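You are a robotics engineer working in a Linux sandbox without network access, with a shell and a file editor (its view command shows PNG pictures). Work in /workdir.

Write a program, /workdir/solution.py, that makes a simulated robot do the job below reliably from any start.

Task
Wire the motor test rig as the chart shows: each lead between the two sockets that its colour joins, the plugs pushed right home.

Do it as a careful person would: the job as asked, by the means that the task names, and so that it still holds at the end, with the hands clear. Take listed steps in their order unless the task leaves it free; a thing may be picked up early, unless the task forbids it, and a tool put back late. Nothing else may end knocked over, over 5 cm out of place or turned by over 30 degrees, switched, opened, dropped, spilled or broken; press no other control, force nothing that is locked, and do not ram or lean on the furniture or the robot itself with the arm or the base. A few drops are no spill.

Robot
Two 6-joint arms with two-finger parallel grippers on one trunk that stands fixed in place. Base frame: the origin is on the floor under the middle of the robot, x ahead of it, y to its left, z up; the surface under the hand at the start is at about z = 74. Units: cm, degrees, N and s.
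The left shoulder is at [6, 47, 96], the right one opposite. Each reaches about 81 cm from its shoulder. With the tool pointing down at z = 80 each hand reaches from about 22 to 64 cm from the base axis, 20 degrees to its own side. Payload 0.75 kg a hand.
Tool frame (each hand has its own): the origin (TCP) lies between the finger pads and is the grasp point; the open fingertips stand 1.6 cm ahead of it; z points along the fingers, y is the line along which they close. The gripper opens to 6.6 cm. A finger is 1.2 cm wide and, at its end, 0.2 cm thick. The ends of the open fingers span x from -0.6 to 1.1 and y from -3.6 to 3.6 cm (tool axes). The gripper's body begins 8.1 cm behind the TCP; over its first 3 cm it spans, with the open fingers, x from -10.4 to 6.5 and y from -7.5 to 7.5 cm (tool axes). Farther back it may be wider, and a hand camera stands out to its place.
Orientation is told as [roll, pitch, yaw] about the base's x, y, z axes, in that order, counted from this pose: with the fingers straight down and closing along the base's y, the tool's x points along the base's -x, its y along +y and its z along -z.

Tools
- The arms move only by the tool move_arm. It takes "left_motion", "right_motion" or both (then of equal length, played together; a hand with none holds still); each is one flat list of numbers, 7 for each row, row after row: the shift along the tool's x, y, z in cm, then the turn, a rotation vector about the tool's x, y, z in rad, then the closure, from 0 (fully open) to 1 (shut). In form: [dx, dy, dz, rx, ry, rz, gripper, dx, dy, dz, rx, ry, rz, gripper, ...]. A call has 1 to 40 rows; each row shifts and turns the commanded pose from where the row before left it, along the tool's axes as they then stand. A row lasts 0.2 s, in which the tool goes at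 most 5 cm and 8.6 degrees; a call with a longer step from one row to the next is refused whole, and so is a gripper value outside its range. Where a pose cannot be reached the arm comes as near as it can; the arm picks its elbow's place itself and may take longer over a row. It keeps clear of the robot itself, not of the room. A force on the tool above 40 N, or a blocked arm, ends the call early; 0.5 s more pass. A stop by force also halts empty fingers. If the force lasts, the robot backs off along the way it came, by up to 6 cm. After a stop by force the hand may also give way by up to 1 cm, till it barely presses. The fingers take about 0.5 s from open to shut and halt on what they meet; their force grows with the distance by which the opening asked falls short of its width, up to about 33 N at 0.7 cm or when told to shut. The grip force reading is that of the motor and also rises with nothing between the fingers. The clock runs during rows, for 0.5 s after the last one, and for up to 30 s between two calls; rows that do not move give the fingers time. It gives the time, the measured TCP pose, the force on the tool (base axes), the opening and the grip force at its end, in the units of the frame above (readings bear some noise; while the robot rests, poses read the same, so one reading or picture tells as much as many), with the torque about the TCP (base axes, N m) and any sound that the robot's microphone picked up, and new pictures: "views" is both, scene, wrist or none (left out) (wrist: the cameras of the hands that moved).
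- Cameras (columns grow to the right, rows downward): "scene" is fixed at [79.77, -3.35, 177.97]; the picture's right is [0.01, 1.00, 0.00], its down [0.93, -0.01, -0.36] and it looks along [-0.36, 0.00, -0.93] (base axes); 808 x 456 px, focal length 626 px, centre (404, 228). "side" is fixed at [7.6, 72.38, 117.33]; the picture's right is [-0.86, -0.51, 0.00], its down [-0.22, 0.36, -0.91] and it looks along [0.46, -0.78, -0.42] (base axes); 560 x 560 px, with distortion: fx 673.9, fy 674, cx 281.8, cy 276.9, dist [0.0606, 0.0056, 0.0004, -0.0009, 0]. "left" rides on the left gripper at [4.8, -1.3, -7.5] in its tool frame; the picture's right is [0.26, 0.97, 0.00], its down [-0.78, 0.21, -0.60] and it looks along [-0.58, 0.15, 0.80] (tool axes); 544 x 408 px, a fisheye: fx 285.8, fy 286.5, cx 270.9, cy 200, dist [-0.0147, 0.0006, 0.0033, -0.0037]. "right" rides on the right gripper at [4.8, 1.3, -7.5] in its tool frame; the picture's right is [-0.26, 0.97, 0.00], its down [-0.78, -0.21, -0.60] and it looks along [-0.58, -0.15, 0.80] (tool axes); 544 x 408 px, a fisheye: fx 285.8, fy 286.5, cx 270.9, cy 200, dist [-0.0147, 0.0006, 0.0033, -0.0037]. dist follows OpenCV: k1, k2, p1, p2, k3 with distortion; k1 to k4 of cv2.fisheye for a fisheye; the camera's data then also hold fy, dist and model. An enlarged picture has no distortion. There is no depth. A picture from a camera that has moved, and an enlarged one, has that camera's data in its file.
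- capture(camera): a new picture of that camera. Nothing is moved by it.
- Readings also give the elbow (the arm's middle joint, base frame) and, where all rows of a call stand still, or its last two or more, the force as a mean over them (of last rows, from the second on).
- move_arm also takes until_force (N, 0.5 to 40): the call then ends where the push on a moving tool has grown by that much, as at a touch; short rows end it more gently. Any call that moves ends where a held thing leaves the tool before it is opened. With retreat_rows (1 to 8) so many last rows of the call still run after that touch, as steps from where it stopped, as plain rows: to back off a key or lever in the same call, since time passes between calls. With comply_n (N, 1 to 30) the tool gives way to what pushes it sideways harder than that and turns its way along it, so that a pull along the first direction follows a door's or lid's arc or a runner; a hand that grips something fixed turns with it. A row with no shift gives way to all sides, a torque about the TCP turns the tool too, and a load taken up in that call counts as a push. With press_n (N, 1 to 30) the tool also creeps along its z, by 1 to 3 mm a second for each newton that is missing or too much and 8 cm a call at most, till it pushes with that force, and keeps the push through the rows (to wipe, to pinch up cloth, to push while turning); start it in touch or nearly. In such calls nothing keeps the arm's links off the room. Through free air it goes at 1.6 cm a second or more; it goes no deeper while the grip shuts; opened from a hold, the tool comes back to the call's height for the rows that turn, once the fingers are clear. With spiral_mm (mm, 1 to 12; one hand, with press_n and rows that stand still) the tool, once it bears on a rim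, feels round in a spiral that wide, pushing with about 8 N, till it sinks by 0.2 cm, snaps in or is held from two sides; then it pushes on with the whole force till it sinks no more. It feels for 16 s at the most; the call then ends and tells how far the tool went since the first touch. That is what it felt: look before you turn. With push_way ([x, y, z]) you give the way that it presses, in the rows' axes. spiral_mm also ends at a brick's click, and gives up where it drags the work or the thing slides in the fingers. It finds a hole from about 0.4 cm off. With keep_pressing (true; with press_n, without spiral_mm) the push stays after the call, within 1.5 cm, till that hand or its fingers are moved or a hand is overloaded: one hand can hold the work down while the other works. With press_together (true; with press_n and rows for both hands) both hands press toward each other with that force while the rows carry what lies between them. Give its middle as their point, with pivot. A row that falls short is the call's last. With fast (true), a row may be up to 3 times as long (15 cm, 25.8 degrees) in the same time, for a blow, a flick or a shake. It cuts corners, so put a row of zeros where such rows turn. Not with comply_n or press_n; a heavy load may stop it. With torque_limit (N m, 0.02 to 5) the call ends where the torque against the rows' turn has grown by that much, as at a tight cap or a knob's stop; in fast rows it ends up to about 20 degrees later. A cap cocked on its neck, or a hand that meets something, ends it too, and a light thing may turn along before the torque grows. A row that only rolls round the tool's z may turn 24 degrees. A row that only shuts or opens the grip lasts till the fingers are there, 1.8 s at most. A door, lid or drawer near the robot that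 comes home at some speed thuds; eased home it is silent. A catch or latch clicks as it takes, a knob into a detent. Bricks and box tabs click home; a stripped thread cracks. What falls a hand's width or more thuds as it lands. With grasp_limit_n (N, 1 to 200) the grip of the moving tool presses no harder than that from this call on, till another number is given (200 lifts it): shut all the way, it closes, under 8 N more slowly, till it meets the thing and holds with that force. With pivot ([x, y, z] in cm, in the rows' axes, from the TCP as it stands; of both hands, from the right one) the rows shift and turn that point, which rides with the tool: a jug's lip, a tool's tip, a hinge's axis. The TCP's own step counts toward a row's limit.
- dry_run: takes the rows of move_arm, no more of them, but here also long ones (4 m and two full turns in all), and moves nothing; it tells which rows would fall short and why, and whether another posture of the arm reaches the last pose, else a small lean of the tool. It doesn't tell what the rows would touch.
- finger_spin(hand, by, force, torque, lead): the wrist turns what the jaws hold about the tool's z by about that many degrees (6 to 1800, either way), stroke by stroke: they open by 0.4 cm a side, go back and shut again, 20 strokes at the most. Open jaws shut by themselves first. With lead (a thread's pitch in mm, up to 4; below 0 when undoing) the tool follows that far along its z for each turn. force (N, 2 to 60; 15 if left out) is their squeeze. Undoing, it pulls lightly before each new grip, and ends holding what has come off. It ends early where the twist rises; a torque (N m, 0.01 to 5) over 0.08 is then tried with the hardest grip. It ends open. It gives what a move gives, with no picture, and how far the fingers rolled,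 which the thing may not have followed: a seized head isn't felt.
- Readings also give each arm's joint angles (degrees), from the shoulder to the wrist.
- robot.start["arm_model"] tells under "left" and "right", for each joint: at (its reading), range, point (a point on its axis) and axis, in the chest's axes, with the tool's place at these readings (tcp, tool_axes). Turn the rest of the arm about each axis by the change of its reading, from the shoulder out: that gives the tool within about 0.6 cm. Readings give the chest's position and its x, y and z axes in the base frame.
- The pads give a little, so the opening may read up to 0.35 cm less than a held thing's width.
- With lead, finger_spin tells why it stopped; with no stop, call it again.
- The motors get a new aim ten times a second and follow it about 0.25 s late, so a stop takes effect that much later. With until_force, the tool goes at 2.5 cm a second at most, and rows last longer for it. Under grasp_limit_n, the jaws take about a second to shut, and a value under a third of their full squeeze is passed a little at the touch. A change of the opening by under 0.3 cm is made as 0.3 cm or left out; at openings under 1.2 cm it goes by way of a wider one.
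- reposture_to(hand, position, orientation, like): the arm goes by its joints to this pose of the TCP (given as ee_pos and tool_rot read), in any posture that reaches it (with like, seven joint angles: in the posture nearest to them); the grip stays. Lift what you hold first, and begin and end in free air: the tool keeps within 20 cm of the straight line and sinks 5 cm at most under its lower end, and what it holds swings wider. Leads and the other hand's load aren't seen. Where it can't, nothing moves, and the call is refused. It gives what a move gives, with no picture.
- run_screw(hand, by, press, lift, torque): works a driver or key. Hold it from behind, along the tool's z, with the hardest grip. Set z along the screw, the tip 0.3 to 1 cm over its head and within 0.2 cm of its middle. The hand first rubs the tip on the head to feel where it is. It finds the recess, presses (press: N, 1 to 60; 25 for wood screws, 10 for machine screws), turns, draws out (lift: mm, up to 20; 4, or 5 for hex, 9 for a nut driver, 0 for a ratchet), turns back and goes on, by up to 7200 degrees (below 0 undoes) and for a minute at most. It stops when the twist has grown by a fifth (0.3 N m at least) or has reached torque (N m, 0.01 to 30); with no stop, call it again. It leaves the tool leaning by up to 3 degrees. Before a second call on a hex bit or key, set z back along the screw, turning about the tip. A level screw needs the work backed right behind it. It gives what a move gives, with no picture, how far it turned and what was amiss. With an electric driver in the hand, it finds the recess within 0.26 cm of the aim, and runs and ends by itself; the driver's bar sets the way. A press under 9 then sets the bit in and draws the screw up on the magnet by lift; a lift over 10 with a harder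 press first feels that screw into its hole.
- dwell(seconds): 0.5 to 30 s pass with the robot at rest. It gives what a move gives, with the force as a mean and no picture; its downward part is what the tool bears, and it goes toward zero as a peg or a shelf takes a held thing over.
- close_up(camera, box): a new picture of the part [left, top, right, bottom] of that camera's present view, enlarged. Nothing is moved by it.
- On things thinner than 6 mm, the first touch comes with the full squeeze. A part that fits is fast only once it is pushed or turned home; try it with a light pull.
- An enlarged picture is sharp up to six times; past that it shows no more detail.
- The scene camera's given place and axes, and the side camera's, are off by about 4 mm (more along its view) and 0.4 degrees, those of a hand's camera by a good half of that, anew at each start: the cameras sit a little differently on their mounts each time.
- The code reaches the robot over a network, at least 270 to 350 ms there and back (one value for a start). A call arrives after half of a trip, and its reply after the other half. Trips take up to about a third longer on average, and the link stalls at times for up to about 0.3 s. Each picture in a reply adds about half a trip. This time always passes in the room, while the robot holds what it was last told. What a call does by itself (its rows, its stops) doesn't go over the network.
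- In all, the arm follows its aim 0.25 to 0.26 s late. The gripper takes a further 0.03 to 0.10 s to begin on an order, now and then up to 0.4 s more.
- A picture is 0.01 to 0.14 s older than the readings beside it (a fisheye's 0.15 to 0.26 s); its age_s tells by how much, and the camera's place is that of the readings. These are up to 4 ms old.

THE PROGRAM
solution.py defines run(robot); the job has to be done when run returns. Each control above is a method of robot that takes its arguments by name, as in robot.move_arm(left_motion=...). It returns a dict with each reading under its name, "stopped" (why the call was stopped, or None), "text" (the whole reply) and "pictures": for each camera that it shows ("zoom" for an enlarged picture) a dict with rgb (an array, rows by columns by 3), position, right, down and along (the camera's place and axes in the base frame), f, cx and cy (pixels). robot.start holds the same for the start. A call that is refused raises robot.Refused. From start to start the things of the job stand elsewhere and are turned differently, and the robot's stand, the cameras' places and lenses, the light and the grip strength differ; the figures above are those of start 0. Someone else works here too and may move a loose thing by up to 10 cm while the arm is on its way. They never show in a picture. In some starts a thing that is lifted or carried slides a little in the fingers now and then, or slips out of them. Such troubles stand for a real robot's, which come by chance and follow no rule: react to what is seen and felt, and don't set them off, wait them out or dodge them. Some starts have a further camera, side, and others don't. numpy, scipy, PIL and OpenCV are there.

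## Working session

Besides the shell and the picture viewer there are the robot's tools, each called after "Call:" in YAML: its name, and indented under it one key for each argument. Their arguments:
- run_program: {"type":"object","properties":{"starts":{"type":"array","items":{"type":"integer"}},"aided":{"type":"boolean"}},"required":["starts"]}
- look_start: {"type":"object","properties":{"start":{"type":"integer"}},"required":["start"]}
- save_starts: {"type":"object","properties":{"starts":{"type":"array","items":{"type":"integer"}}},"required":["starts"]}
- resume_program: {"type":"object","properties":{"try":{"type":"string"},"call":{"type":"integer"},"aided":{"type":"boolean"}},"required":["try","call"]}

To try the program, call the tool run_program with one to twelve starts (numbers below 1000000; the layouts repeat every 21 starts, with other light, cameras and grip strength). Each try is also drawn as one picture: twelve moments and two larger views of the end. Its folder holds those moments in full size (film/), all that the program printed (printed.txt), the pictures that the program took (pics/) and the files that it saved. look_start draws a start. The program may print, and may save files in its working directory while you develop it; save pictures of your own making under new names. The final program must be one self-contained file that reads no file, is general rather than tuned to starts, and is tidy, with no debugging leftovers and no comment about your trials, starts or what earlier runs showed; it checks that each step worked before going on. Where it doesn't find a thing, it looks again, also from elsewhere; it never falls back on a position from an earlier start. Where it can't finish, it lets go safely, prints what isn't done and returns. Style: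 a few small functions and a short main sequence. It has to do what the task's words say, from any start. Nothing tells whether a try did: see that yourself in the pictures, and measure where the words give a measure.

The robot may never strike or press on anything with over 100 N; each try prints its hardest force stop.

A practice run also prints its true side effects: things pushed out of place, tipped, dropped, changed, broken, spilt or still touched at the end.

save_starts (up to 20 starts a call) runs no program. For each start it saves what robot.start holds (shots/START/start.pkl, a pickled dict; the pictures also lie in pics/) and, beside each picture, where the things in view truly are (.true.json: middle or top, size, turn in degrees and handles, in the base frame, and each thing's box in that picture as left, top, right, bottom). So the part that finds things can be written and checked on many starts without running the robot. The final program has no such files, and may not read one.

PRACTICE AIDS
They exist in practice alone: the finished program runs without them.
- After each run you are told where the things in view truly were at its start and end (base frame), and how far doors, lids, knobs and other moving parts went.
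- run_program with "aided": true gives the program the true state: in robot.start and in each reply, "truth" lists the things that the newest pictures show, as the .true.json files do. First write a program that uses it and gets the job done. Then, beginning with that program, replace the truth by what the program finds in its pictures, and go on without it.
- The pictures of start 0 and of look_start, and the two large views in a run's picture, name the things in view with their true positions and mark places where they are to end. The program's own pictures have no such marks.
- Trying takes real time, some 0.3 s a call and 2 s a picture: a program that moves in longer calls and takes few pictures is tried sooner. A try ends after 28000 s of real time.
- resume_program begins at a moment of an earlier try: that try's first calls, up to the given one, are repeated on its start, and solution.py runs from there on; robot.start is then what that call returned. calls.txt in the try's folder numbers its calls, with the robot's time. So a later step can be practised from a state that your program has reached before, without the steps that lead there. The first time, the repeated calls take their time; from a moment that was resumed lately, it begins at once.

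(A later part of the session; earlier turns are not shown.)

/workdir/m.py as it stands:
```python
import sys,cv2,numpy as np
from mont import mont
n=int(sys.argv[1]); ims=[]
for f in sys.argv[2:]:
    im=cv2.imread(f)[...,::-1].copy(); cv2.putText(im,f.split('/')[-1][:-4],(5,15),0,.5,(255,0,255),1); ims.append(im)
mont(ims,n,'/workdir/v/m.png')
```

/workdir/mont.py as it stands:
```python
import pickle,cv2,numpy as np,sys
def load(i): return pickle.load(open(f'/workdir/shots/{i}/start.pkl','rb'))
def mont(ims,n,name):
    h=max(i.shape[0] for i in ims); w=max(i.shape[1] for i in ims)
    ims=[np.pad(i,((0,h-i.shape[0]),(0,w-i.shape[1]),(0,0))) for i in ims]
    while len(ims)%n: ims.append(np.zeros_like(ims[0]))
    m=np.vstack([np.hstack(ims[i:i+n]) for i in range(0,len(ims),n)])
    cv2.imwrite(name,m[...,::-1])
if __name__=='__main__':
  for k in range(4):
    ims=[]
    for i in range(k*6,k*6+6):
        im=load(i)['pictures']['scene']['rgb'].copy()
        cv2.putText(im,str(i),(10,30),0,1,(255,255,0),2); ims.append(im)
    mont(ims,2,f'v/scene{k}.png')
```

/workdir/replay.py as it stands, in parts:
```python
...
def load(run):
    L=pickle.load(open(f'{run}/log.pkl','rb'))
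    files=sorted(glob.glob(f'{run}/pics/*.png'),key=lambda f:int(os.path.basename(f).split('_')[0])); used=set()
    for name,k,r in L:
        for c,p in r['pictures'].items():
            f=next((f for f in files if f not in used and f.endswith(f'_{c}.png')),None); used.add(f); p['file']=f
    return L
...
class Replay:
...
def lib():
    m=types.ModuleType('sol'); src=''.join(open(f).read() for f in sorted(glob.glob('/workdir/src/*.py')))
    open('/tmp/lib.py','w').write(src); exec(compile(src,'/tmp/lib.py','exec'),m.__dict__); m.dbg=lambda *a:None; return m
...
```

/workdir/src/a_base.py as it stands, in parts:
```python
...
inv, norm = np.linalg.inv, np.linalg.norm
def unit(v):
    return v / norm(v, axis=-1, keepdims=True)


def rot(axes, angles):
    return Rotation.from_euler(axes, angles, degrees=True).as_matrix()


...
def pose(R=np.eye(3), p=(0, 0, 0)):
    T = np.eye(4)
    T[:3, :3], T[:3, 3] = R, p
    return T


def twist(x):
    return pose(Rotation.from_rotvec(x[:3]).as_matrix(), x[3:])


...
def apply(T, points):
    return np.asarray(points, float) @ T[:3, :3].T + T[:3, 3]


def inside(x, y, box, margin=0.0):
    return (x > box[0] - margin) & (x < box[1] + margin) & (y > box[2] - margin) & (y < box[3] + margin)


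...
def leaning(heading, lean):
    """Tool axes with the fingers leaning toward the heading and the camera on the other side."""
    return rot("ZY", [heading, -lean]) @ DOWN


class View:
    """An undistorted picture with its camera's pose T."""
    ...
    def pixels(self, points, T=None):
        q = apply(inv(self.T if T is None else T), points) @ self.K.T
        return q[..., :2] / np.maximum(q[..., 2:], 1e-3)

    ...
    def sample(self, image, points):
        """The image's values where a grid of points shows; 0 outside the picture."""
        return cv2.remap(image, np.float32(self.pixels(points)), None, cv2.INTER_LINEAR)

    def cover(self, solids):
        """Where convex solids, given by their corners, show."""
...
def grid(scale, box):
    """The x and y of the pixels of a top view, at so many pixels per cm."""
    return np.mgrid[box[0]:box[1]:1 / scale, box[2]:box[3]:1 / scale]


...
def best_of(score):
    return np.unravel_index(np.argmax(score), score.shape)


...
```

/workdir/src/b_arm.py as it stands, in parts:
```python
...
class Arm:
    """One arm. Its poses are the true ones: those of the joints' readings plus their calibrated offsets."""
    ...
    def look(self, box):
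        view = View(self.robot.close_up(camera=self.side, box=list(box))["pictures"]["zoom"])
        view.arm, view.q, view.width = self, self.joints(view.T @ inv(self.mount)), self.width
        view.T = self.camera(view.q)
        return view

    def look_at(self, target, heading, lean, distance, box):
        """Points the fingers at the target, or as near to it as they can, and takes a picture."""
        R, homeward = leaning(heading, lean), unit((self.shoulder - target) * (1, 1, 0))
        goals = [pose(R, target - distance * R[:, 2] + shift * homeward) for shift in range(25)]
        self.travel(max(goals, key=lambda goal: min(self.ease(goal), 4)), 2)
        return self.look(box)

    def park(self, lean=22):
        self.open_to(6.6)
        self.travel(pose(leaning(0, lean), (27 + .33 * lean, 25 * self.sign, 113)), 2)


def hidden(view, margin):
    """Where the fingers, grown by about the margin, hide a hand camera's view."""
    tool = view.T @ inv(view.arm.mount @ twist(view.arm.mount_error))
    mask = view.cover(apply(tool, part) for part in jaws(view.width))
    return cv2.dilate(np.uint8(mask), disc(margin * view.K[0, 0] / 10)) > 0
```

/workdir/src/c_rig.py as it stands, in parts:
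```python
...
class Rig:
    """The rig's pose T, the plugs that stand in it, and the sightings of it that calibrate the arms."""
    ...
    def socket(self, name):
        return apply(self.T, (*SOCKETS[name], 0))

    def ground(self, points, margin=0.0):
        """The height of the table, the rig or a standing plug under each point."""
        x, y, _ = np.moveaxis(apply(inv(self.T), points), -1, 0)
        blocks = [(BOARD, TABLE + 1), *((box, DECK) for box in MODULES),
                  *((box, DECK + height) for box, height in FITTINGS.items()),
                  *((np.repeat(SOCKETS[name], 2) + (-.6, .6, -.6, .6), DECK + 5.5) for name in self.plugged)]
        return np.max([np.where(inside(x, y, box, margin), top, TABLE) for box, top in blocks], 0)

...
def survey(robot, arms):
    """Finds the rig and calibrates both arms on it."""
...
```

Call:
run_program:
  starts: [3,5,9,15,16,18,19,20]

```text
start 3: the program ran to its end; ended at 92 s after 40 calls; force stops 0; side effects: none; picture: runs/010_start3/film.png
truly, at the start (base frame, cm): red lead middle [61.9, 30.9, 74.2]; red plug middle [52.1, 35.9, 74.6], turned -111.0 degrees; red plug middle [50.5, 32.0, 74.6], turned -104.0 degrees; yellow lead middle [45.7, 22.4, 74.2]; yellow plug middle [35.1, 17.9, 74.6], turned -56.0 degrees; yellow plug middle [37.7, 14.7, 74.6], turned -56.0 degrees; green lead middle [54.1, 24.1, 74.3]; green plug middle [43.2, 22.2, 74.6], turned -67.0 degrees; green plug middle [44.5, 18.0, 74.6], turned -68.0 degrees; blue lead middle [61.4, -27.0, 74.2]; blue plug middle [52.5, -24.9, 74.6], turned -77.0 degrees; blue plug middle [53.4, -29.0, 74.6], turned -77.0 degrees; black lead middle [56.5, -46.5, 74.2]; black plug middle [48.6, -38.6,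 74.6], turned -124.0 degrees; black plug middle [46.2, -42.1, 74.6], turned -124.0 degrees; wiring chart middle [77.6, -7.8, 87.3], turned -99.0 degrees
truly, at the end (base frame, cm): red lead middle [61.9, 30.9, 74.2]; red plug middle [52.1, 35.9, 74.6], turned -111.0 degrees; red plug middle [50.5, 32.0, 74.6], turned -104.0 degrees; yellow lead middle [45.7, 22.4, 74.2]; yellow plug middle [35.1, 17.9, 74.6], turned -56.0 degrees; yellow plug middle [37.7, 14.7, 74.6], turned -56.0 degrees; green lead middle [54.1, 24.1, 74.3]; green plug middle [43.2, 22.2, 74.6], turned -67.0 degrees; green plug middle [44.5, 18.0, 74.6], turned -68.0 degrees; blue lead middle [61.4, -27.0, 74.2]; blue plug middle [52.5, -24.9, 74.6], turned -77.0 degrees; blue plug middle [53.4, -29.0, 74.6], turned -77.0 degrees; black lead middle [56.5, -46.5, 74.2]; black plug middle [48.6, -38.6, 74.6], turned -124.0 degrees; black plug middle [46.2, -42.1, 74.6], turned -124.0 degrees

start 5: the program ran to its end; ended at 90 s after 40 calls; force stops 0; side effects: none; picture: runs/010_start5/film.png
truly, at the start (base frame, cm): red lead middle [48.1, 29.7, 74.2]; red plug middle [38.2, 35.0, 74.6], turned -107.0 degrees; red plug middle [36.9, 31.0, 74.6], turned -107.0 degrees; yellow lead middle [48.2, 15.2, 74.3]; yellow plug middle [37.6, 18.0, 74.6], turned -101.0 degrees; yellow plug middle [36.8, 13.8, 74.6], turned -101.0 degrees; green lead middle [55.6, 21.5, 74.2]; green plug middle [44.5, 19.8, 74.6], turned -71.0 degrees; green plug middle [45.9, 15.9, 74.6], turned -71.0 degrees; blue lead middle [48.6, -28.8, 74.2]; blue plug middle [38.1, -24.9, 74.6], turned -100.0 degrees; blue plug middle [37.4, -29.1, 74.6], turned -100.0 degrees; black lead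 middle [56.7, -38.4, 74.2]; black plug middle [46.6, -33.6, 74.6], turned -104.0 degrees; black plug middle [45.5, -37.7, 74.6], turned -104.0 degrees
truly, at the end (base frame, cm): red lead middle [48.1, 29.7, 74.2]; red plug middle [38.2, 35.0, 74.6], turned -107.0 degrees; red plug middle [36.9, 31.0, 74.6], turned -107.0 degrees; yellow lead middle [48.2, 15.2, 74.3]; yellow plug middle [37.6, 18.0, 74.6], turned -101.0 degrees; yellow plug middle [36.8, 13.8, 74.6], turned -101.0 degrees; green lead middle [55.6, 21.5, 74.2]; green plug middle [44.5, 19.8, 74.6], turned -71.0 degrees; green plug middle [45.9, 15.9, 74.6], turned -71.0 degrees; blue lead middle [48.6, -28.8, 74.2]; blue plug middle [38.1, -24.9, 74.6], turned -100.0 degrees; blue plug middle [37.4, -29.1, 74.6], turned -100.0 degrees; black lead middle [56.7, -38.4, 74.2]; black plug middle [46.6, -33.6, 74.6], turned -104.0 degrees; black plug middle [45.5, -37.7, 74.6], turned -104.0 degrees

start 9: the program ran to its end; ended at 90 s after 40 calls; force stops 0; side effects: none; picture: runs/010_start9/film.png
truly, at the start (base frame, cm): red lead middle [60.7, 28.1, 74.2]; red plug middle [49.7, 30.5, 74.6], turned -91.0 degrees; red plug middle [49.6, 26.3, 74.6], turned -91.0 degrees; yellow lead middle [53.9, 15.6, 74.2]; yellow plug middle [42.7, 16.5, 74.6], turned -84.0 degrees; yellow plug middle [43.2, 12.3, 74.6], turned -84.0 degrees; green lead middle [58.8, 7.9, 74.2]; green plug middle [47.6, 8.4, 74.6], turned -82.0 degrees; green plug middle [48.2, 4.2, 74.6], turned -82.0 degrees; blue lead middle [62.4, -36.4, 74.3]; blue plug middle [53.9, -32.9, 74.6], turned -90.0 degrees; blue plug middle [53.9, -37.1, 74.6], turned -90.0 degrees; black lead middle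 [53.3, -48.7, 74.2]; black plug middle [42.3, -46.7, 74.6], turned -90.0 degrees; black plug middle [42.3, -50.8, 74.6], turned -90.0 degrees
truly, at the end (base frame, cm): red lead middle [60.7, 28.1, 74.2]; red plug middle [49.7, 30.5, 74.6], turned -91.0 degrees; red plug middle [49.6, 26.3, 74.6], turned -91.0 degrees; yellow lead middle [53.9, 15.6, 74.2]; yellow plug middle [42.7, 16.5, 74.6], turned -84.0 degrees; yellow plug middle [43.2, 12.3, 74.6], turned -84.0 degrees; green lead middle [58.8, 7.9, 74.2]; green plug middle [47.6, 8.4, 74.6], turned -82.0 degrees; green plug middle [48.2, 4.2, 74.6], turned -82.0 degrees; blue lead middle [62.4, -36.4, 74.3]; blue plug middle [53.9, -32.9, 74.6], turned -90.0 degrees; blue plug middle [53.9, -37.1, 74.6], turned -90.0 degrees; black lead middle [53.3, -48.7, 74.2]; black plug middle [42.3, -46.7, 74.6], turned -90.0 degrees; black plug middle [42.3, -50.8, 74.6], turned -90.0 degrees

start 15: the program ran to its end; ended at 89 s after 40 calls; force stops 0; side effects: none; picture: runs/010_start15/film.png
truly, at the start (base frame, cm): red lead middle [51.6, 27.0, 74.2]; red plug middle [42.2, 33.1, 74.6], turned -112.0 degrees; red plug middle [40.6, 29.2, 74.6], turned -112.0 degrees; yellow lead middle [48.0, 9.6, 74.2]; yellow plug middle [38.5, 15.6, 74.6], turned -112.0 degrees; yellow plug middle [36.9, 11.7, 74.6], turned -112.0 degrees; green lead middle [45.2, 7.6, 74.5]; green plug middle [35.4, 6.3, 74.6], turned -93.0 degrees; green plug middle [35.2, 2.1, 74.6], turned -93.0 degrees; blue lead middle [47.0, -27.0, 75.0]; blue plug middle [36.1, -28.0, 74.6], turned -69.0 degrees; blue plug middle [37.7, -31.9, 74.6], turned -69.0 degrees; black lead middle [58.1, -33.9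, 74.2]; black plug middle [47.0, -32.0, 74.6], turned -89.0 degrees; black plug middle [47.1, -36.2, 74.6], turned -89.0 degrees
truly, at the end (base frame, cm): red lead middle [51.6, 27.0, 74.2]; red plug middle [42.2, 33.1, 74.6], turned -112.0 degrees; red plug middle [40.6, 29.2, 74.6], turned -112.0 degrees; yellow lead middle [48.0, 9.6, 74.2]; yellow plug middle [38.5, 15.6, 74.6], turned -112.0 degrees; yellow plug middle [36.9, 11.7, 74.6], turned -112.0 degrees; green lead middle [45.2, 7.6, 74.5]; green plug middle [35.4, 6.3, 74.6], turned -93.0 degrees; green plug middle [35.2, 2.1, 74.6], turned -93.0 degrees; blue lead middle [47.0, -27.0, 75.0]; blue plug middle [36.1, -28.0, 74.6], turned -69.0 degrees; blue plug middle [37.7, -31.9, 74.6], turned -69.0 degrees; black lead middle [58.1, -33.9, 74.2]; black plug middle [47.0, -32.0, 74.6], turned -89.0 degrees; black plug middle [47.1, -36.2, 74.6], turned -89.0 degrees

start 16: the program ran to its end; ended at 90 s after 40 calls; force stops 0; side effects: none; picture: runs/010_start16/film.png
truly, at the start (base frame, cm): red lead middle [46.7, 17.1, 74.2]; red plug middle [36.0, 20.5, 74.6], turned -97.0 degrees; red plug middle [35.5, 16.3, 74.6], turned -97.0 degrees; yellow lead middle [58.2, 15.9, 74.3]; yellow plug middle [48.6, 21.5, 74.6], turned -110.0 degrees; yellow plug middle [47.0, 17.7, 74.6], turned -107.0 degrees; green lead middle [44.1, 5.3, 76.7]; green plug middle [34.9, 1.2, 74.6], turned -61.0 degrees; green plug middle [37.0, -2.4, 74.6], turned -61.0 degrees; blue lead middle [41.9, -25.8, 74.2]; blue plug middle [35.1, -17.7, 74.6], turned -87.0 degrees; blue plug middle [35.3, -21.9, 74.6], turned -87.0 degrees; black lead middle [65.1, -38.5, 74.2]; black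 plug middle [54.0, -36.5, 74.6], turned -87.0 degrees; black plug middle [54.2, -40.7, 74.6], turned -87.0 degrees
truly, at the end (base frame, cm): red lead middle [46.7, 17.1, 74.2]; red plug middle [36.0, 20.5, 74.6], turned -97.0 degrees; red plug middle [35.5, 16.3, 74.6], turned -97.0 degrees; yellow lead middle [58.2, 15.9, 74.3]; yellow plug middle [48.6, 21.5, 74.6], turned -110.0 degrees; yellow plug middle [47.0, 17.7, 74.6], turned -107.0 degrees; green lead middle [44.1, 5.3, 76.7]; green plug middle [34.9, 1.2, 74.6], turned -61.0 degrees; green plug middle [37.0, -2.4, 74.6], turned -61.0 degrees; blue lead middle [41.9, -25.8, 74.2]; blue plug middle [35.1, -17.7, 74.6], turned -87.0 degrees; blue plug middle [35.3, -21.9, 74.6], turned -87.0 degrees; black lead middle [65.1, -38.5, 74.2]; black plug middle [54.0, -36.5, 74.6], turned -87.0 degrees; black plug middle [54.2, -40.7, 74.6], turned -87.0 degrees

start 18: the program ran to its end; ended at 92 s after 40 calls; force stops 0; side effects: none; picture: runs/010_start18/film.png
truly, at the start (base frame, cm): red lead middle [44.6, 25.4, 74.2]; red plug middle [35.8, 31.2, 74.6], turned -125.0 degrees; red plug middle [33.4, 27.7, 74.6], turned -125.0 degrees; yellow lead middle [57.9, 14.6, 74.2]; yellow plug middle [49.0, 21.5, 74.6], turned -117.0 degrees; yellow plug middle [47.1, 17.7, 74.6], turned -117.0 degrees; green lead middle [43.8, 8.3, 74.2]; green plug middle [32.8, 10.6, 74.6], turned -91.0 degrees; green plug middle [32.7, 6.4, 74.6], turned -91.0 degrees; blue lead middle [41.0, -25.5, 74.2]; blue plug middle [32.8, -17.5, 74.6], turned -103.0 degrees; blue plug middle [31.9, -21.6, 74.6], turned -103.0 degrees; black lead middle [51.6, -38.4, 74.2]; black plug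 middle [42.8, -31.4, 74.6], turned -118.0 degrees; black plug middle [40.9, -35.1, 74.6], turned -118.0 degrees
truly, at the end (base frame, cm): red lead middle [44.6, 25.4, 74.2]; red plug middle [35.8, 31.2, 74.6], turned -125.0 degrees; red plug middle [33.4, 27.7, 74.6], turned -125.0 degrees; yellow lead middle [57.9, 14.6, 74.2]; yellow plug middle [49.0, 21.5, 74.6], turned -117.0 degrees; yellow plug middle [47.1, 17.7, 74.6], turned -117.0 degrees; green lead middle [43.8, 8.3, 74.2]; green plug middle [32.8, 10.6, 74.6], turned -91.0 degrees; green plug middle [32.7, 6.4, 74.6], turned -91.0 degrees; blue lead middle [41.0, -25.5, 74.2]; blue plug middle [32.8, -17.5, 74.6], turned -103.0 degrees; blue plug middle [31.9, -21.6, 74.6], turned -103.0 degrees; black lead middle [51.6, -38.4, 74.2]; black plug middle [42.8, -31.4, 74.6], turned -118.0 degrees; black plug middle [40.9, -35.1, 74.6], turned -118.0 degrees

start 19: the program ran to its end; ended at 90 s after 40 calls; force stops 0; side effects: none; picture: runs/010_start19/film.png
truly, at the start (base frame, cm): red lead middle [50.9, 30.5, 74.2]; red plug middle [41.8, 35.8, 74.6], turned -122.0 degrees; red plug middle [39.5, 32.2, 74.6], turned -122.0 degrees; yellow lead middle [66.4, 24.6, 74.2]; yellow plug middle [56.8, 26.9, 74.6], turned -91.0 degrees; yellow plug middle [56.7, 22.7, 74.6], turned -91.0 degrees; green lead middle [47.1, 12.2, 74.2]; green plug middle [37.9, 16.3, 74.6], turned -123.0 degrees; green plug middle [35.6, 12.8, 74.6], turned -123.0 degrees; blue lead middle [41.5, -23.9, 74.2]; blue plug middle [33.1, -16.4, 74.6], turned -123.0 degrees; blue plug middle [30.9, -20.0, 74.6], turned -120.0 degrees; black lead middle [43.6, -31.7, 74.2]; black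 plug middle [33.1, -28.2, 74.6], turned -100.0 degrees; black plug middle [32.3, -32.3, 74.6], turned -93.0 degrees
truly, at the end (base frame, cm): red lead middle [50.9, 30.5, 74.2]; red plug middle [41.8, 35.8, 74.6], turned -122.0 degrees; red plug middle [39.5, 32.2, 74.6], turned -122.0 degrees; yellow lead middle [66.4, 24.6, 74.2]; yellow plug middle [56.8, 26.9, 74.6], turned -91.0 degrees; yellow plug middle [56.7, 22.7, 74.6], turned -91.0 degrees; green lead middle [47.1, 12.2, 74.2]; green plug middle [37.9, 16.3, 74.6], turned -123.0 degrees; green plug middle [35.6, 12.8, 74.6], turned -123.0 degrees; blue lead middle [41.5, -23.9, 74.2]; blue plug middle [33.1, -16.4, 74.6], turned -123.0 degrees; blue plug middle [30.9, -20.0, 74.6], turned -120.0 degrees; black lead middle [43.6, -31.7, 74.2]; black plug middle [33.1, -28.2, 74.6], turned -100.0 degrees; black plug middle [32.3, -32.3, 74.6], turned -93.0 degrees

start 20: the program ran to its end; ended at 89 s after 40 calls; force stops 0; side effects: none; picture: runs/010_start20/film.png
truly, at the start (base frame, cm): red lead middle [68.6, 37.5, 74.2]; red plug middle [57.4, 38.4, 74.6], turned -84.0 degrees; red plug middle [57.9, 34.2, 74.6], turned -84.0 degrees; yellow lead middle [47.7, 25.4, 74.2]; yellow plug middle [36.9, 22.5, 74.6], turned -64.0 degrees; yellow plug middle [38.7, 18.7, 74.6], turned -64.0 degrees; green lead middle [44.4, 11.0, 74.6]; green plug middle [37.0, 8.6, 74.6], turned -106.0 degrees; green plug middle [35.8, 4.6, 74.6], turned -106.0 degrees; blue lead middle [61.9, -27.4, 74.3]; blue plug middle [57.4, -25.6, 74.6], turned -52.0 degrees; blue plug middle [59.8, -28.9, 74.6], turned -54.0 degrees; black lead middle [48.6, -27.2, 74.2]; black plug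 middle [37.4, -27.7, 74.6], turned -77.0 degrees; black plug middle [38.3, -31.8, 74.6], turned -77.0 degrees
truly, at the end (base frame, cm): red lead middle [68.6, 37.5, 74.2]; red plug middle [57.4, 38.4, 74.6], turned -84.0 degrees; red plug middle [57.9, 34.2, 74.6], turned -84.0 degrees; yellow lead middle [47.7, 25.4, 74.2]; yellow plug middle [36.9, 22.5, 74.6], turned -64.0 degrees; yellow plug middle [38.7, 18.7, 74.6], turned -64.0 degrees; green lead middle [44.4, 11.0, 74.6]; green plug middle [37.0, 8.6, 74.6], turned -106.0 degrees; green plug middle [35.8, 4.6, 74.6], turned -106.0 degrees; blue lead middle [61.9, -27.4, 74.3]; blue plug middle [57.4, -25.6, 74.6], turned -52.0 degrees; blue plug middle [59.8, -28.9, 74.6], turned -54.0 degrees; black lead middle [48.6, -27.2, 74.2]; black plug middle [37.4, -27.7, 74.6], turned -77.0 degrees; black plug middle [38.3, -31.8, 74.6], turned -77.0 degrees
```

```bash
cd /workdir; for d in runs/010_*; do echo $d; awk '/left|right/{printf "%s ",$NF; next}{print}' $d/notes.txt; done
```

```text
runs/010_start15
6 5 12 12 12 7 12 11 12 12 11 12 [28] 0.6839392 0.26 [49.24 -9.91 78.15] [ 0.2   0.43 -0.21  0.73  1.38  0.31] [-0.   -0.   -0.   -0.18  0.06 -0.08] [ 0.92  0.33 -0.1  -1.36 -1.16  1.42] [-0.   -0.   -0.    0.08  0.17 -0.03]
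runs/010_start16
0 9 12 12 12 8 10 12 12 12 11 10 [28] 0.5447264 0.21 [ 49.01 -10.74  78.15] [ 0.4  -0.49  0.24 -3.3  -0.67 -0.7 ] [-0.   -0.   -0.    0.   -0.13 -0.22] [ 0.61  0.82 -0.66 -3.33  2.09  5.01] [ 0.   -0.   -0.   -0.09  0.14  0.29]
runs/010_start18
6 7 12 12 12 8 12 11 12 12 10 12 [28] 0.50568277 0.22 [ 49.16 -10.46  78.15] [-0.84  0.22 -0.09  1.32 -1.14 -0.13] [-0.   -0.   -0.   -0.15 -0.07  0.42] [-0.56  0.14  0.14  0.5   0.66 -2.8 ] [ 0.   -0.   -0.    0.08 -0.12 -0.31]
runs/010_start19
0 8 12 12 11 8 12 12 12 12 12 10 [28] 0.6093208 0.26 [49.42 -4.76 78.15] [ 1.41  0.12  0.19 -1.64  1.37 -1.5 ] [-0.    0.    0.   -0.13  0.04  0.57] [ 1.    0.8  -0.92 -1.11 -0.6   0.89] [-0.   -0.   -0.   -0.14 -0.13 -0.42]
runs/010_start20
0 8 12 12 12 9 11 12 12 12 11 10 [28] 0.6882182 0.24 [49.18 -5.47 78.15] [ 0.73 -0.16  0.11 -2.56  0.12  4.23] [-0.    0.    0.    0.17 -0.08  0.12] [ 0.16  0.34 -0.28 -1.46  1.13  1.35] [ 0.   -0.   -0.    0.27  0.16 -0.19]
runs/010_start3
0 8 12 12 12 9 11 11 12 12 11 10 [28] 0.6785614 0.26 [49.21 -5.59 78.15] [ 0.55 -0.16 -0.03 -2.75 -0.39  2.56] [-0.   -0.   -0.   -0.09  0.1   0.35] [-1.69 -0.08  0.23  2.8   1.83  1.97] [ 0.   -0.   -0.    0.12  0.19  0.02]
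runs/010_start5
0 9 12 12 12 9 11 12 12 12 12 9 [28] 0.71807474 0.24 [49.2  -5.54 78.15] [ 0.38 -0.03 -0.02 -2.23 -0.41  3.14] [-0.   -0.   -0.    0.06 -0.09  0.24] [ 0.35  0.39 -0.47 -1.81  1.18  1.99] [ 0.   -0.   -0.   -0.25 -0.12 -0.08]
runs/010_start9
0 0 12 12 11 6 12 11 12 12 11 11 [28] 0.67307603 0.24 [ 49.66 -14.83  78.15] [ 0.49  0.05  0.28  0.54  0.51 -3.18] [-0.   -0.   -0.   -0.06 -0.05 -0.23] [ 1.68  0.41 -0.03 -2.86 -2.5   4.02] [-0.   -0.   -0.   -0.19  0.09  0.04]
```

```bash
cd /workdir/runs && python3 ../m.py 6 $(for s in 9 15 18; do ls 010_start$s/pics/*zoom.png | tail -6; done) && python3 -c "
import cv2; i=cv2.imread('/workdir/v/m.png'); cv2.imwrite('/workdir/v/m.png',cv2.resize(i,None,fx=.6,fy=.6,interpolation=cv2.INTER_AREA))"
```

```text
(no output)
```

View /workdir/v/m.png

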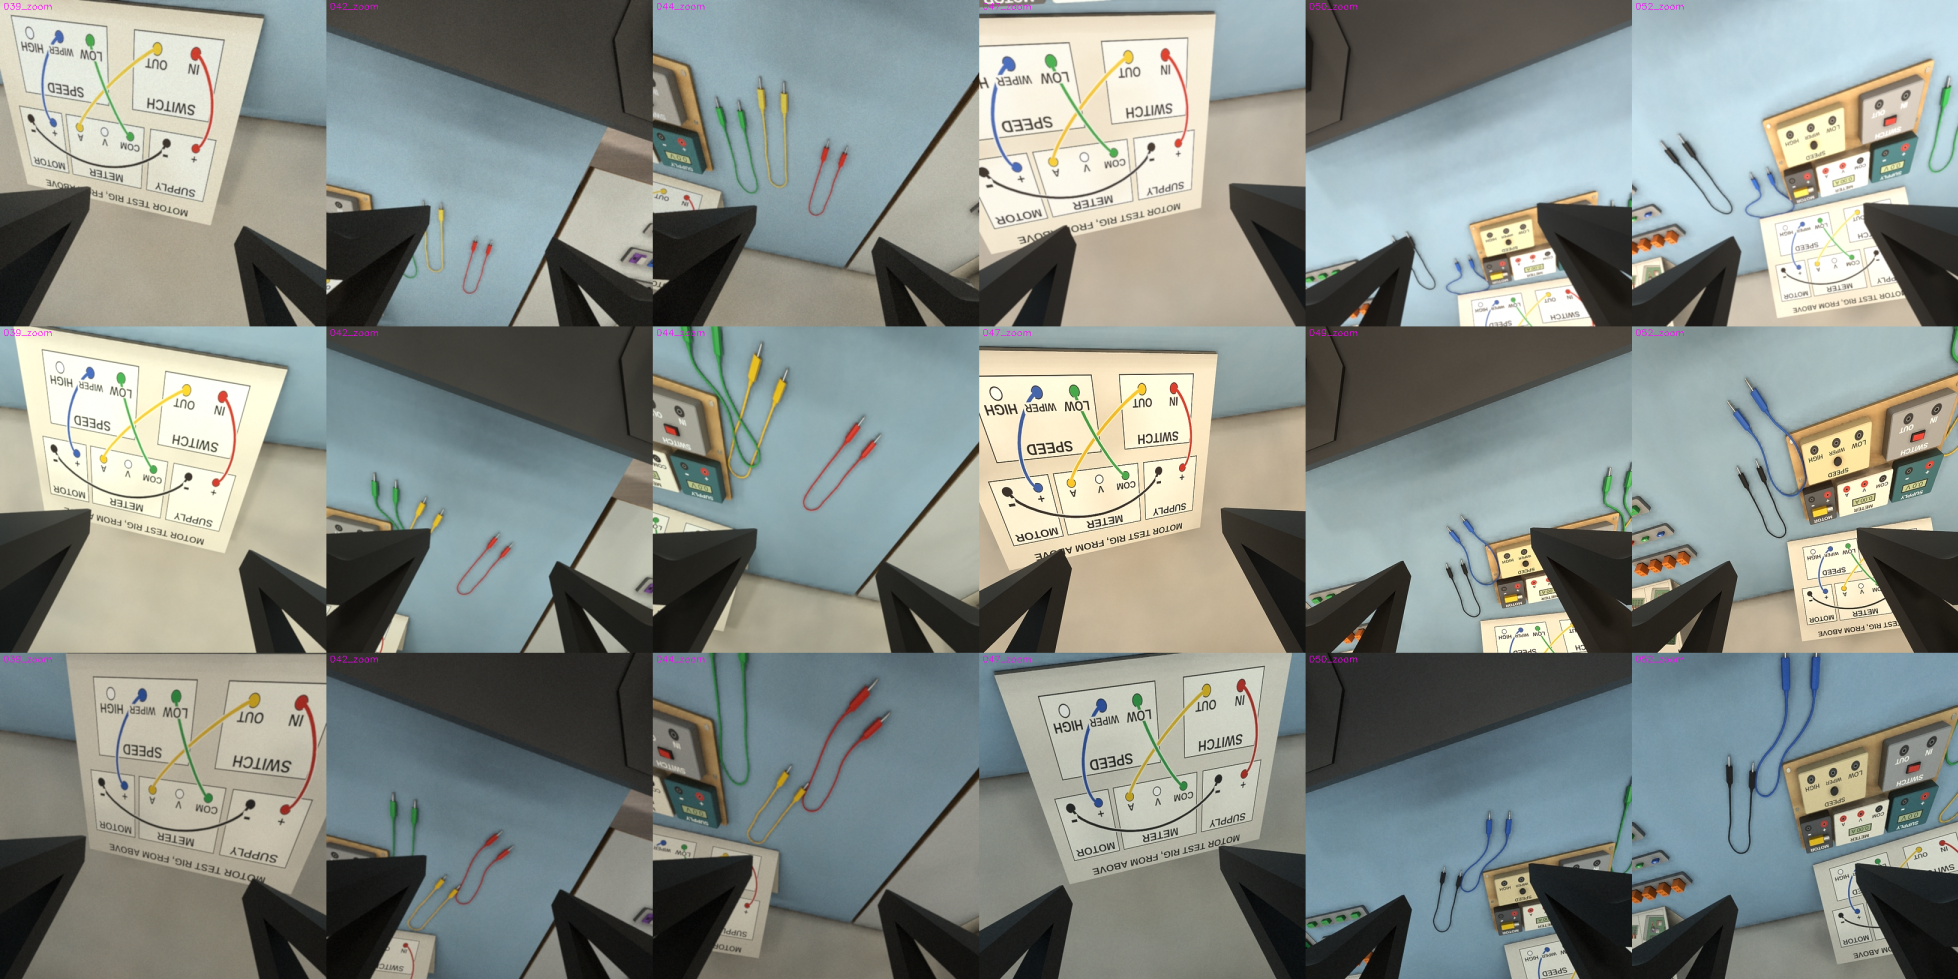

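```bash
cd /workdir && cat > col.py <<'EOF'
from replay import *
import json,pickle
m=lib()
import matplotlib; matplotlib.use('Agg'); import matplotlib.pyplot as plt
EOF
python3 col.py 2>&1 | tail -1; cat > col.py <<'EOF'
from replay import *
import json,pickle
m=lib()
S={}
for s in (3,5,9,15,16,18,19,20):
    r=Replay(f'runs/010_start{s}')
    arms=[m.Arm(r,h) for h in('left','right')]
    rig=m.survey(r,arms); V=[]
    for arm in arms:
        c=arm.look_at(m.apply(rig.T,(24,4,7)),-20*arm.sign,62,38,m.NEAR); V.append(c)
        for lean in (0,22): arm.park(lean); V.append(arm.look(m.AHEAD))
    truth=json.load(open(f'shots/{s}/pics/000_scene.true.json')); truth=truth if isinstance(truth,list) else truth['things']
    S[s]=dict(T=rig.T,truth=truth,V=[dict(rgb=v.rgb,T=v.T,K=v.K,side=v.arm.side,q=v.q,width=v.width,tool=v.T@m.inv(v.arm.mount@m.twist(v.arm.mount_error))) for v in V])
    for v in (V[2],V[5]):
        x,y=m.grid(2,(30,60,-45,45)); P=np.dstack([x,y,0*x+74]); t=v.sample(v.rgb,P); ok=v.sample(np.float32(~m.hidden(v,.3)),P)>.99
        white=np.median(t[ok],0); print(s,v.arm.side,white,end=' ')
        for th in truth:
            if 'plug' in th['name'] and th['name'].split()[0] in('red','yellow','green','blue','black') and th['size'][2]>5:
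                u=m.rot('Z',th['yaw']+90)[:,0]; c=np.array(th['centre'])+.35*u+(0,-.3,0)
                p=v.pixels(c).astype(int)
                if (p>10).all() and (p<530).all() and not m.hidden(v,.3)[p[1],p[0]]:
                    w=v.rgb[p[1]-5:p[1]+6,p[0]-5:p[0]+6].reshape(-1,3).astype(float); d=m.norm(w-white,axis=1)
                    print(th['name'][:3],np.round(np.median(w[d>np.percentile(d,60)],0)/white*(55,70,82)).astype(int),end=' ')
        print()
pickle.dump(S,open('look.pkl','wb'))
EOF
time python3 col.py
```

```text
ModuleNotFoundError: No module named 'matplotlib'
3 left [154. 171. 179.] red [70 23 21] red [76 22 18] yel [84 75 14] yel [85 77 17] gre [22 54 33] gre [21 62 34] 
3 right [145. 161. 167.] blu [19 38 73] blu [19 37 71] bla [15 16 17] bla [15 16 17] 
5 left [131. 151. 163.] red [60 19 16] red [69 20 17] yel [87 76 11] yel [88 77 12] gre [21 68 34] gre [20 56 30] 
5 right [148. 164. 169.] blu [19 36 72] blu [19 36 74] bla [15 16 17] bla [14 16 17] 
9 left [143. 166. 172.] red [63 23 22] red [63 25 25] yel [76 77 42] yel [73 77 55] gre [27 67 41] gre [27 67 41] 
9 right [194. 215. 221.] gre [16 43 27] blu [21 39 76] blu [22 41 77] bla [19 21 23] bla [19 22 25] 
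15 left [144. 169. 174.] red [65 22 21] red [71 23 21] yel [87 78 16] yel [89 80 16] gre [23 68 35] 
15 right [165. 179. 175.] blu [20 38 80] blu [20 38 79] bla [15 16 17] bla [15 17 18] 
16 left [126. 143. 156.] red [73 19 15] red [72 17 14] yel [93 81 12] yel [94 82 12] 
16 right [125. 161. 184.] gre [20 68 35] blu [20 39 82] blu [19 38 80] bla [12 16 18] bla [12 15 18] 
18 left [110. 130. 138.] red [64 18 16] red [76 20 17] yel [94 81 12] yel [96 82 11] 
18 right [122. 149. 160.] blu [18 37 79] blu [18 36 75] bla [15 16 17] bla [14 16 17] 
19 left [170. 196. 206.] red [53 20 19] red [53 21 19] yel [75 72 29] yel [82 80 30] gre [20 57 32] gre [19 65 33] 
19 right [181. 188. 188.] blu [15 27 53] blu [17 29 56] bla [15 16 17] bla [15 15 16] 
20 left [122. 145. 157.] red [74 20 17] red [75 21 18] yel [91 79 13] yel [91 78 15] gre [20 68 32] gre [21 69 34] 
20 right [130. 153. 160.] blu [16 29 54] blu [16 29 53] bla [14 15 16] bla [14 15 17] 
real	0m35.846s
user	0m36.670s
sys	0m2.256s
```

```bash
cd /workdir && cat > src/d_see.py <<'EOF'


# ---------------------------------------------------------------- leads in pictures

COLOURS = {"red": (.1, .5), "yellow": (0, .5), "green": (.05, .35), "blue": (.2, .42), "black": (.1, .55)}
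AREA, SCALE = (20, 68, -62, 62), 8  # the part of the table that is searched, and its pixels per cm


def ring(radius, z):
    angles = np.radians(np.arange(22.5, 360, 45))
    return np.c_[radius * np.cos(angles), radius * np.sin(angles), np.full(8, z)]


# A plug's frame lies where its pin leaves its body, with z along the pin and y across two flats.
BODY, PIN = np.vstack([ring(.595, 0), ring(.595, -3)]), 1.5
TAIL = np.vstack([ring(.4, -3), ring(.25, -5)])
GRIPPED = np.array([0, 0, -1.8])


def lying(point, heading):
    """A plug that lies with its gripped part at the point and its cord leaving toward the heading."""
    return pose(leaning(heading, -90), point) @ pose(p=-GRIPPED)


def tint(view, colour):
    """How strongly each pixel shows a lead's colour; COLOURS holds the values for 'not' and 'surely'."""
    r, g, b = cv2.split(np.float32(cv2.GaussianBlur(view.rgb, (0, 0), .8) / view.arm.table_colour * (55, 70, 82)))
    top = np.maximum(np.maximum(r, g), b)
    hues = {"red": r - np.maximum(g, b), "yellow": np.minimum(r, 1.1 * g) - b,
            "green": g - np.maximum(r, b), "blue": b - np.maximum(r, g)}
    if colour in hues:
        return hues[colour] / (top + 3)
    return np.maximum(1 - top / 50, -.4) - 2 * np.maximum(np.max(list(hues.values()), 0) / (top + 3) - .25, 0)


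def evidence(view, colour):
    low, high = COLOURS[colour]
    return np.clip((tint(view, colour) - low) / (high - low), 0, 1)


class Chart:
    pass


class Map:
    """A top view of the table and the rig, put together from views: for each colour, where it shows."""

    def __init__(self, rig, views, area=AREA):
        x, y = grid(SCALE, area)
        self.points = np.dstack([x, y, rig.ground(np.dstack([x, y, 0 * x])) + .55])
        standing = [BODY * (1.6, 1.6, -1.4) + rig.socket(name) for name in rig.plugged]
        sharpness = np.array([view.sample(np.float32(~hidden(view, .2) & ~view.cover(standing)), self.points).round()
                              * view.K[0, 0] / norm(self.points - view.T[:3, 3], axis=2) ** 2 for view in views])
        self.views, self.seen, self.source = views, sharpness.max(0) > 0, sharpness.argmax(0)

    def shows(self, colour):
        return self.seen * np.choose(self.source, [v.sample(evidence(v, colour), self.points) for v in self.views])

    def plugs(self, colour):
        """(Score, pose) of the likeliest lying plugs of a colour: thick bars with a cord at one end."""
        shown, scores, headings = np.float32(self.shows(colour)), [], range(0, 360, 15)
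        for heading in headings:
            u, v = np.tensordot(rot("Z", -heading)[:2, :2], grid(SCALE, (-3.5, 3.6, -3.5, 3.6)), 1)
            parts = ((1, (-1.6, 1, 0, .4)), (-.6, (-1.8, 1.2, .9, 1.4)), (-.4, (-3.3, -2.2, 0, .5)), (.25, (1.4, 2.4, 0, .2)))
            kernel = sum(weight * inside(u, abs(v), box, .01) / inside(u, abs(v), box, .01).sum() for weight, box in parts)
            scores.append(cv2.filter2D(shown, -1, kernel))
        score, found = np.max(scores, 0), []
        while len(found) < 5 and score.max() > .6:
            at = best_of(score)
            found.append((score[at], lying(self.points[at], headings[np.argmax([s[at] for s in scores])])))
            score[norm(self.points - self.points[at], axis=2) < 1.5] = 0
        return found


def outline(view, T):
    """Points on the outline of a plug's body, in its frame, and the outward directions there, in the picture."""
    px = view.pixels(apply(T, BODY))
    hull, points, normals = cv2.convexHull(np.float32(px), returnPoints=False)[:, 0], [], []
    for a, b in zip(hull, np.roll(hull, -1)):
        n = int(norm(px[b] - px[a]) / 3)
        points += [BODY[a] + (BODY[b] - BODY[a]) * (i + .5) / n for i in range(n)]
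        normals += [unit(px[b] - px[a])[::-1] * (1, -1)] * n
    return np.array(points), np.array(normals)


def fit_plug(view, colour, start, spread):
    """A plug's pose, near the start, at which its body's outline fits the picture, and the share of it that does.

    The spread tells how far it may turn about and shift along its own axes."""
    shown, free = tint(view, colour), np.float32(~hidden(view, .05))
    pixel = norm(start[:3, 3] - view.T[:3, 3]) / view.K[0, 0]
    x, spread = np.zeros(6), np.r_[np.radians(spread[:3]), spread[3:]] + 1e-6
    pivot = pose(p=GRIPPED)

    def placed(x):
        return start @ pivot @ twist(x) @ inv(pivot)

    for reach in (.45, .3, .15, .08):
        points, normals = outline(view, placed(x))
        steps = np.arange(-int(reach / pixel) - 3, int(reach / pixel) + 4)
        across = np.float32(view.pixels(apply(placed(x), points))[:, None] + steps[:, None] * normals[:, None])
        values, clear = (cv2.remap(image, across, None, cv2.INTER_LINEAR) for image in (shown, free))
        clear = clear > .99
        drops = (values[:, :-4] + values[:, 1:-3] - values[:, 3:-1] - values[:, 4:]) * clear[:, :-4] * clear[:, 4:]
        in_view = clear[:, len(steps) // 2 - 3] & clear[:, len(steps) // 2 + 3]
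        found = in_view & (drops.max(1) > .15)
        if found.sum() < 10:
            return start, 0
        edge = across[np.arange(len(points)), drops.argmax(1) + 2]

        def misses(x):
            return ((view.pixels(apply(placed(x), points)) - edge) * normals).sum(1)[found] * pixel

        x = least_squares(lambda x: np.r_[misses(x) / (reach / 3) / 2, x / spread], x, x_scale=spread,
                          loss="cauchy", f_scale=.5, ftol=1e-4).x
    return placed(x), (np.abs(misses(x)) < .05).sum() / in_view.sum()
EOF
cat > chk.py <<'EOF'
from replay import *
from mont import load as ld, mont
import pickle,time
m=lib()
S=pickle.load(open('look.pkl','rb'))
class A: pass
def mk(d,arms):
    v=m.View.__new__(m.View); v.rgb,v.T,v.K,v.width=d['rgb'],d['T'],d['K'],d['width']
    a=arms.setdefault(d['side'],A()); a.mount=m.inv(d['tool'])@d['T']; a.mount_error=np.zeros(6); v.arm=a; return v
def views(s):
    arms={}; V=[mk(d,arms) for d in S[s]['V']]
    for v in (V[2],V[5]):
        x,y=m.grid(2,(30,60,-45,45)); P=np.dstack([x,y,0*x+74]); ok=v.sample(np.float32(~m.hidden(v,.3)),P)>.99
        v.arm.table_colour=np.median(v.sample(v.rgb,P)[ok],0)
    return V
if __name__=='__main__':
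  ims=[]
  for s in S:
    V=views(s); rig=m.Rig(S[s]['T'],None); t=time.time()
    M=m.Map(rig,[V[1],V[2],V[4],V[5]]); im=np.zeros(M.seen.shape+(3,)); print(s)
    for c,col in zip(m.COLOURS,((255,0,0),(255,255,0),(0,255,0),(60,60,255),(255,255,255))):
        im+=M.shows(c)[...,None]*col; line=''
        tr=[m.lying(np.array(th['centre'])+.65*m.rot('Z',th['yaw']+90)[:,0],th['yaw']+90) for th in S[s]['truth'] if th['name']==c+' plug']
        for sc,T in M.plugs(c):
            e=min(tr,key=lambda P:m.norm((P-T)[:3,3])) if tr else T
            line+=f' {sc:.2f}:'+(f'ok{np.degrees(np.arccos(min(1,e[:3,2]@T[:3,2]))):.0f}' if m.norm((e-T)[:3,3])<1.3 else str(np.round(T[:3,3])))
        print('  ',c,line)
    ims.append(np.clip(im+(~M.seen)[...,None]*50,0,255).astype(np.uint8)[::-1,::-1])
  print(time.time()-t)
  mont(ims,2,'v/m.png')
EOF
python3 chk.py
```

```text
3
   red  1.18:ok1 1.14:ok6 0.79:[54. 31. 75.] 0.77:[56. 34. 75.] 0.76:[ 65. -61.  75.]
   yellow  1.22:ok4 1.22:ok4 1.08:[ 56. -15.  81.] 0.94:[ 56. -15.  79.] 0.88:[41. 17. 75.]
   green  1.16:ok7 1.14:ok8 1.02:[ 45. -57.  75.] 0.81:[48. 19. 75.] 0.79:[47. 23. 75.]
   blue  1.19:ok2 1.18:ok2 0.93:[ 57. -29.  75.] 0.90:[ 56. -25.  75.] 0.75:[ 49. -26.  75.]
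   black  1.12:ok4 1.11:ok4 0.99:[25. 56. 75.] 0.94:[69. 57. 75.] 0.92:[34. 57. 75.]
5
   red  1.21:ok2 1.21:ok2 0.83:[42. 33. 75.] 0.82:[41. 29. 75.] 0.77:[ 61. -58.  75.]
   yellow  1.22:ok4 1.21:ok4 1.14:[ 56. -15.  81.] 1.11:[ 62. -14.  75.] 0.95:[ 61. -18.  76.]
   green  1.20:ok4 1.17:ok4 1.01:[ 46. -61.  75.] 0.89:[50. 17. 75.] 0.76:[48. 21. 75.]
   blue  1.19:ok5 1.18:ok5 0.85:[ 42. -26.  75.] 0.84:[ 41. -30.  75.] 0.74:[ 35. -29.  75.]
   black  1.15:ok1 1.13:ok1 1.12:[25. 56. 75.] 0.92:[61. 57. 75.] 0.91:[63. 57. 75.]
9
   red  1.15:ok1 1.14:ok1 0.76:[53. 31. 75.] 0.75:[53. 27. 75.] 0.68:[47. 27. 75.]
   yellow  1.11:ok6 1.10:ok6 0.82:[47. 13. 75.] 0.80:[47. 17. 75.] 0.75:[ 57. -24.  81.]
   green  1.14:ok7 1.13:ok7 0.79:[52.  9. 75.] 0.77:[52.  5. 75.] 0.77:[46.  5. 75.]
   blue  1.18:ok0 1.15:ok0 0.88:[ 58. -37.  75.] 0.87:[ 58. -33.  75.] 0.71:ok0
   black  1.11:ok0 1.11:[24. 47. 75.] 1.09:ok0 0.94:[69. 48. 75.] 0.93:[64. 47. 75.]
15
   red  1.13:ok7 1.13:ok7 0.81:[44. 28. 75.] 0.79:[46. 32. 75.] 0.70:[39. 34. 75.]
   yellow  1.19:ok7 1.18:ok7 1.06:[ 56. -19.  81.] 0.93:[ 56. -19.  79.] 0.84:[42. 14. 75.]
   green  1.22:ok3 1.21:ok3 0.89:[39.  2. 75.] 0.83:[39.  6. 75.] 0.73:[32.  2. 75.]
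   blue  1.19:ok6 1.19:ok6 0.94:[ 40. -27.  75.] 0.92:[ 41. -30.  75.] 0.69:[ 34. -29.  75.]
   black  1.20:ok1 1.19:ok1 1.18:[24. 52. 75.] 0.90:[29. 52. 75.] 0.88:[66. 53. 75.]
16
   red  1.13:ok8 1.12:ok8 0.81:[40. 19. 75.] 0.81:[39. 15. 75.] 0.72:[33. 16. 75.]
   yellow  1.23:ok2 1.20:ok5 1.09:[ 56. -20.  81.] 0.90:[51. 15. 75.] 0.88:[52. 19. 75.]
   green  1.22:ok1 1.21:ok1 0.91:[49.  2. 76.] 0.86:[38.  2. 75.] 0.82:[41. -1. 75.]
   blue  1.24:ok3 1.24:ok3 0.96:[ 39. -18.  75.] 0.93:[ 41. -26.  75.] 0.92:[ 39. -22.  75.]
   black  1.16:[25. 51. 75.] 1.14:ok3 1.13:ok3 0.95:[57. 52. 75.] 0.94:[32. 51. 75.]
18
   red  1.17:ok5 1.17:ok5 0.88:[37. 25. 75.] 0.86:[39. 28. 75.] 0.70:[31. 29. 75.]
   yellow  1.22:ok3 1.22:ok3 1.08:[ 56. -20.  81.] 0.90:[53. 20. 75.] 0.89:[51. 16. 75.]
   green  1.21:ok1 1.20:ok1 0.83:[37.  6. 75.] 0.79:[37. 10. 75.] 0.74:[30. 10. 75.]
   blue  1.24:ok2 1.23:ok2 0.91:[ 36. -18.  75.] 0.90:[ 36. -22.  75.] 0.75:[ 37. -23.  75.]
   black  1.18:ok2 1.15:ok2 1.07:[25. 52. 75.] 0.93:[66. 51. 75.] 0.92:[60. 52. 75.]
19
   red  1.20:ok2 1.20:ok2 0.84:[42. 30. 75.] 0.82:[45. 34. 75.] 0.74:[ 62. -57.  75.]
   yellow  1.20:ok1 1.19:ok1 1.02:[ 57. -14.  81.] 0.86:[60. 27. 75.] 0.84:[ 56. -14.  79.]
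   green  1.20:ok3 1.20:ok3 1.01:[ 47. -60.  75.] 0.81:[39. 11. 75.] 0.78:[41. 14. 75.]
   blue  1.22:ok0 1.22:ok3 0.88:[ 36. -19.  75.] 0.85:[ 35. -21.  75.] 0.69:[ 54. -57.  75.]
   black  1.21:ok3 1.14:ok5 1.09:[24. 56. 75.] 0.95:[29. 57. 75.] 0.94:[34. 57. 75.]
20
   red  1.07:ok6 1.07:ok6 0.80:[61. 39. 75.] 0.78:[ 61. -58.  75.] 0.76:[62. 35. 75.]
   yellow  1.22:ok4 1.22:ok4 1.14:[ 56. -15.  81.] 0.96:[ 62. -14.  75.] 0.90:[40. 24. 75.]
   green  1.22:ok1 1.22:ok1 1.02:[ 45. -57.  75.] 0.87:[40.  3. 75.] 0.85:[41.  7. 75.]
   blue  1.13:ok6 1.13:ok8 0.99:[ 63. -27.  75.] 0.97:[ 61. -24.  75.] 0.77:[ 57. -30.  75.]
   black  1.18:ok2 1.17:ok2 1.11:[24. 56. 75.] 0.90:[69. 57. 75.] 0.90:[35. 57. 75.]
2.6840741634368896
```

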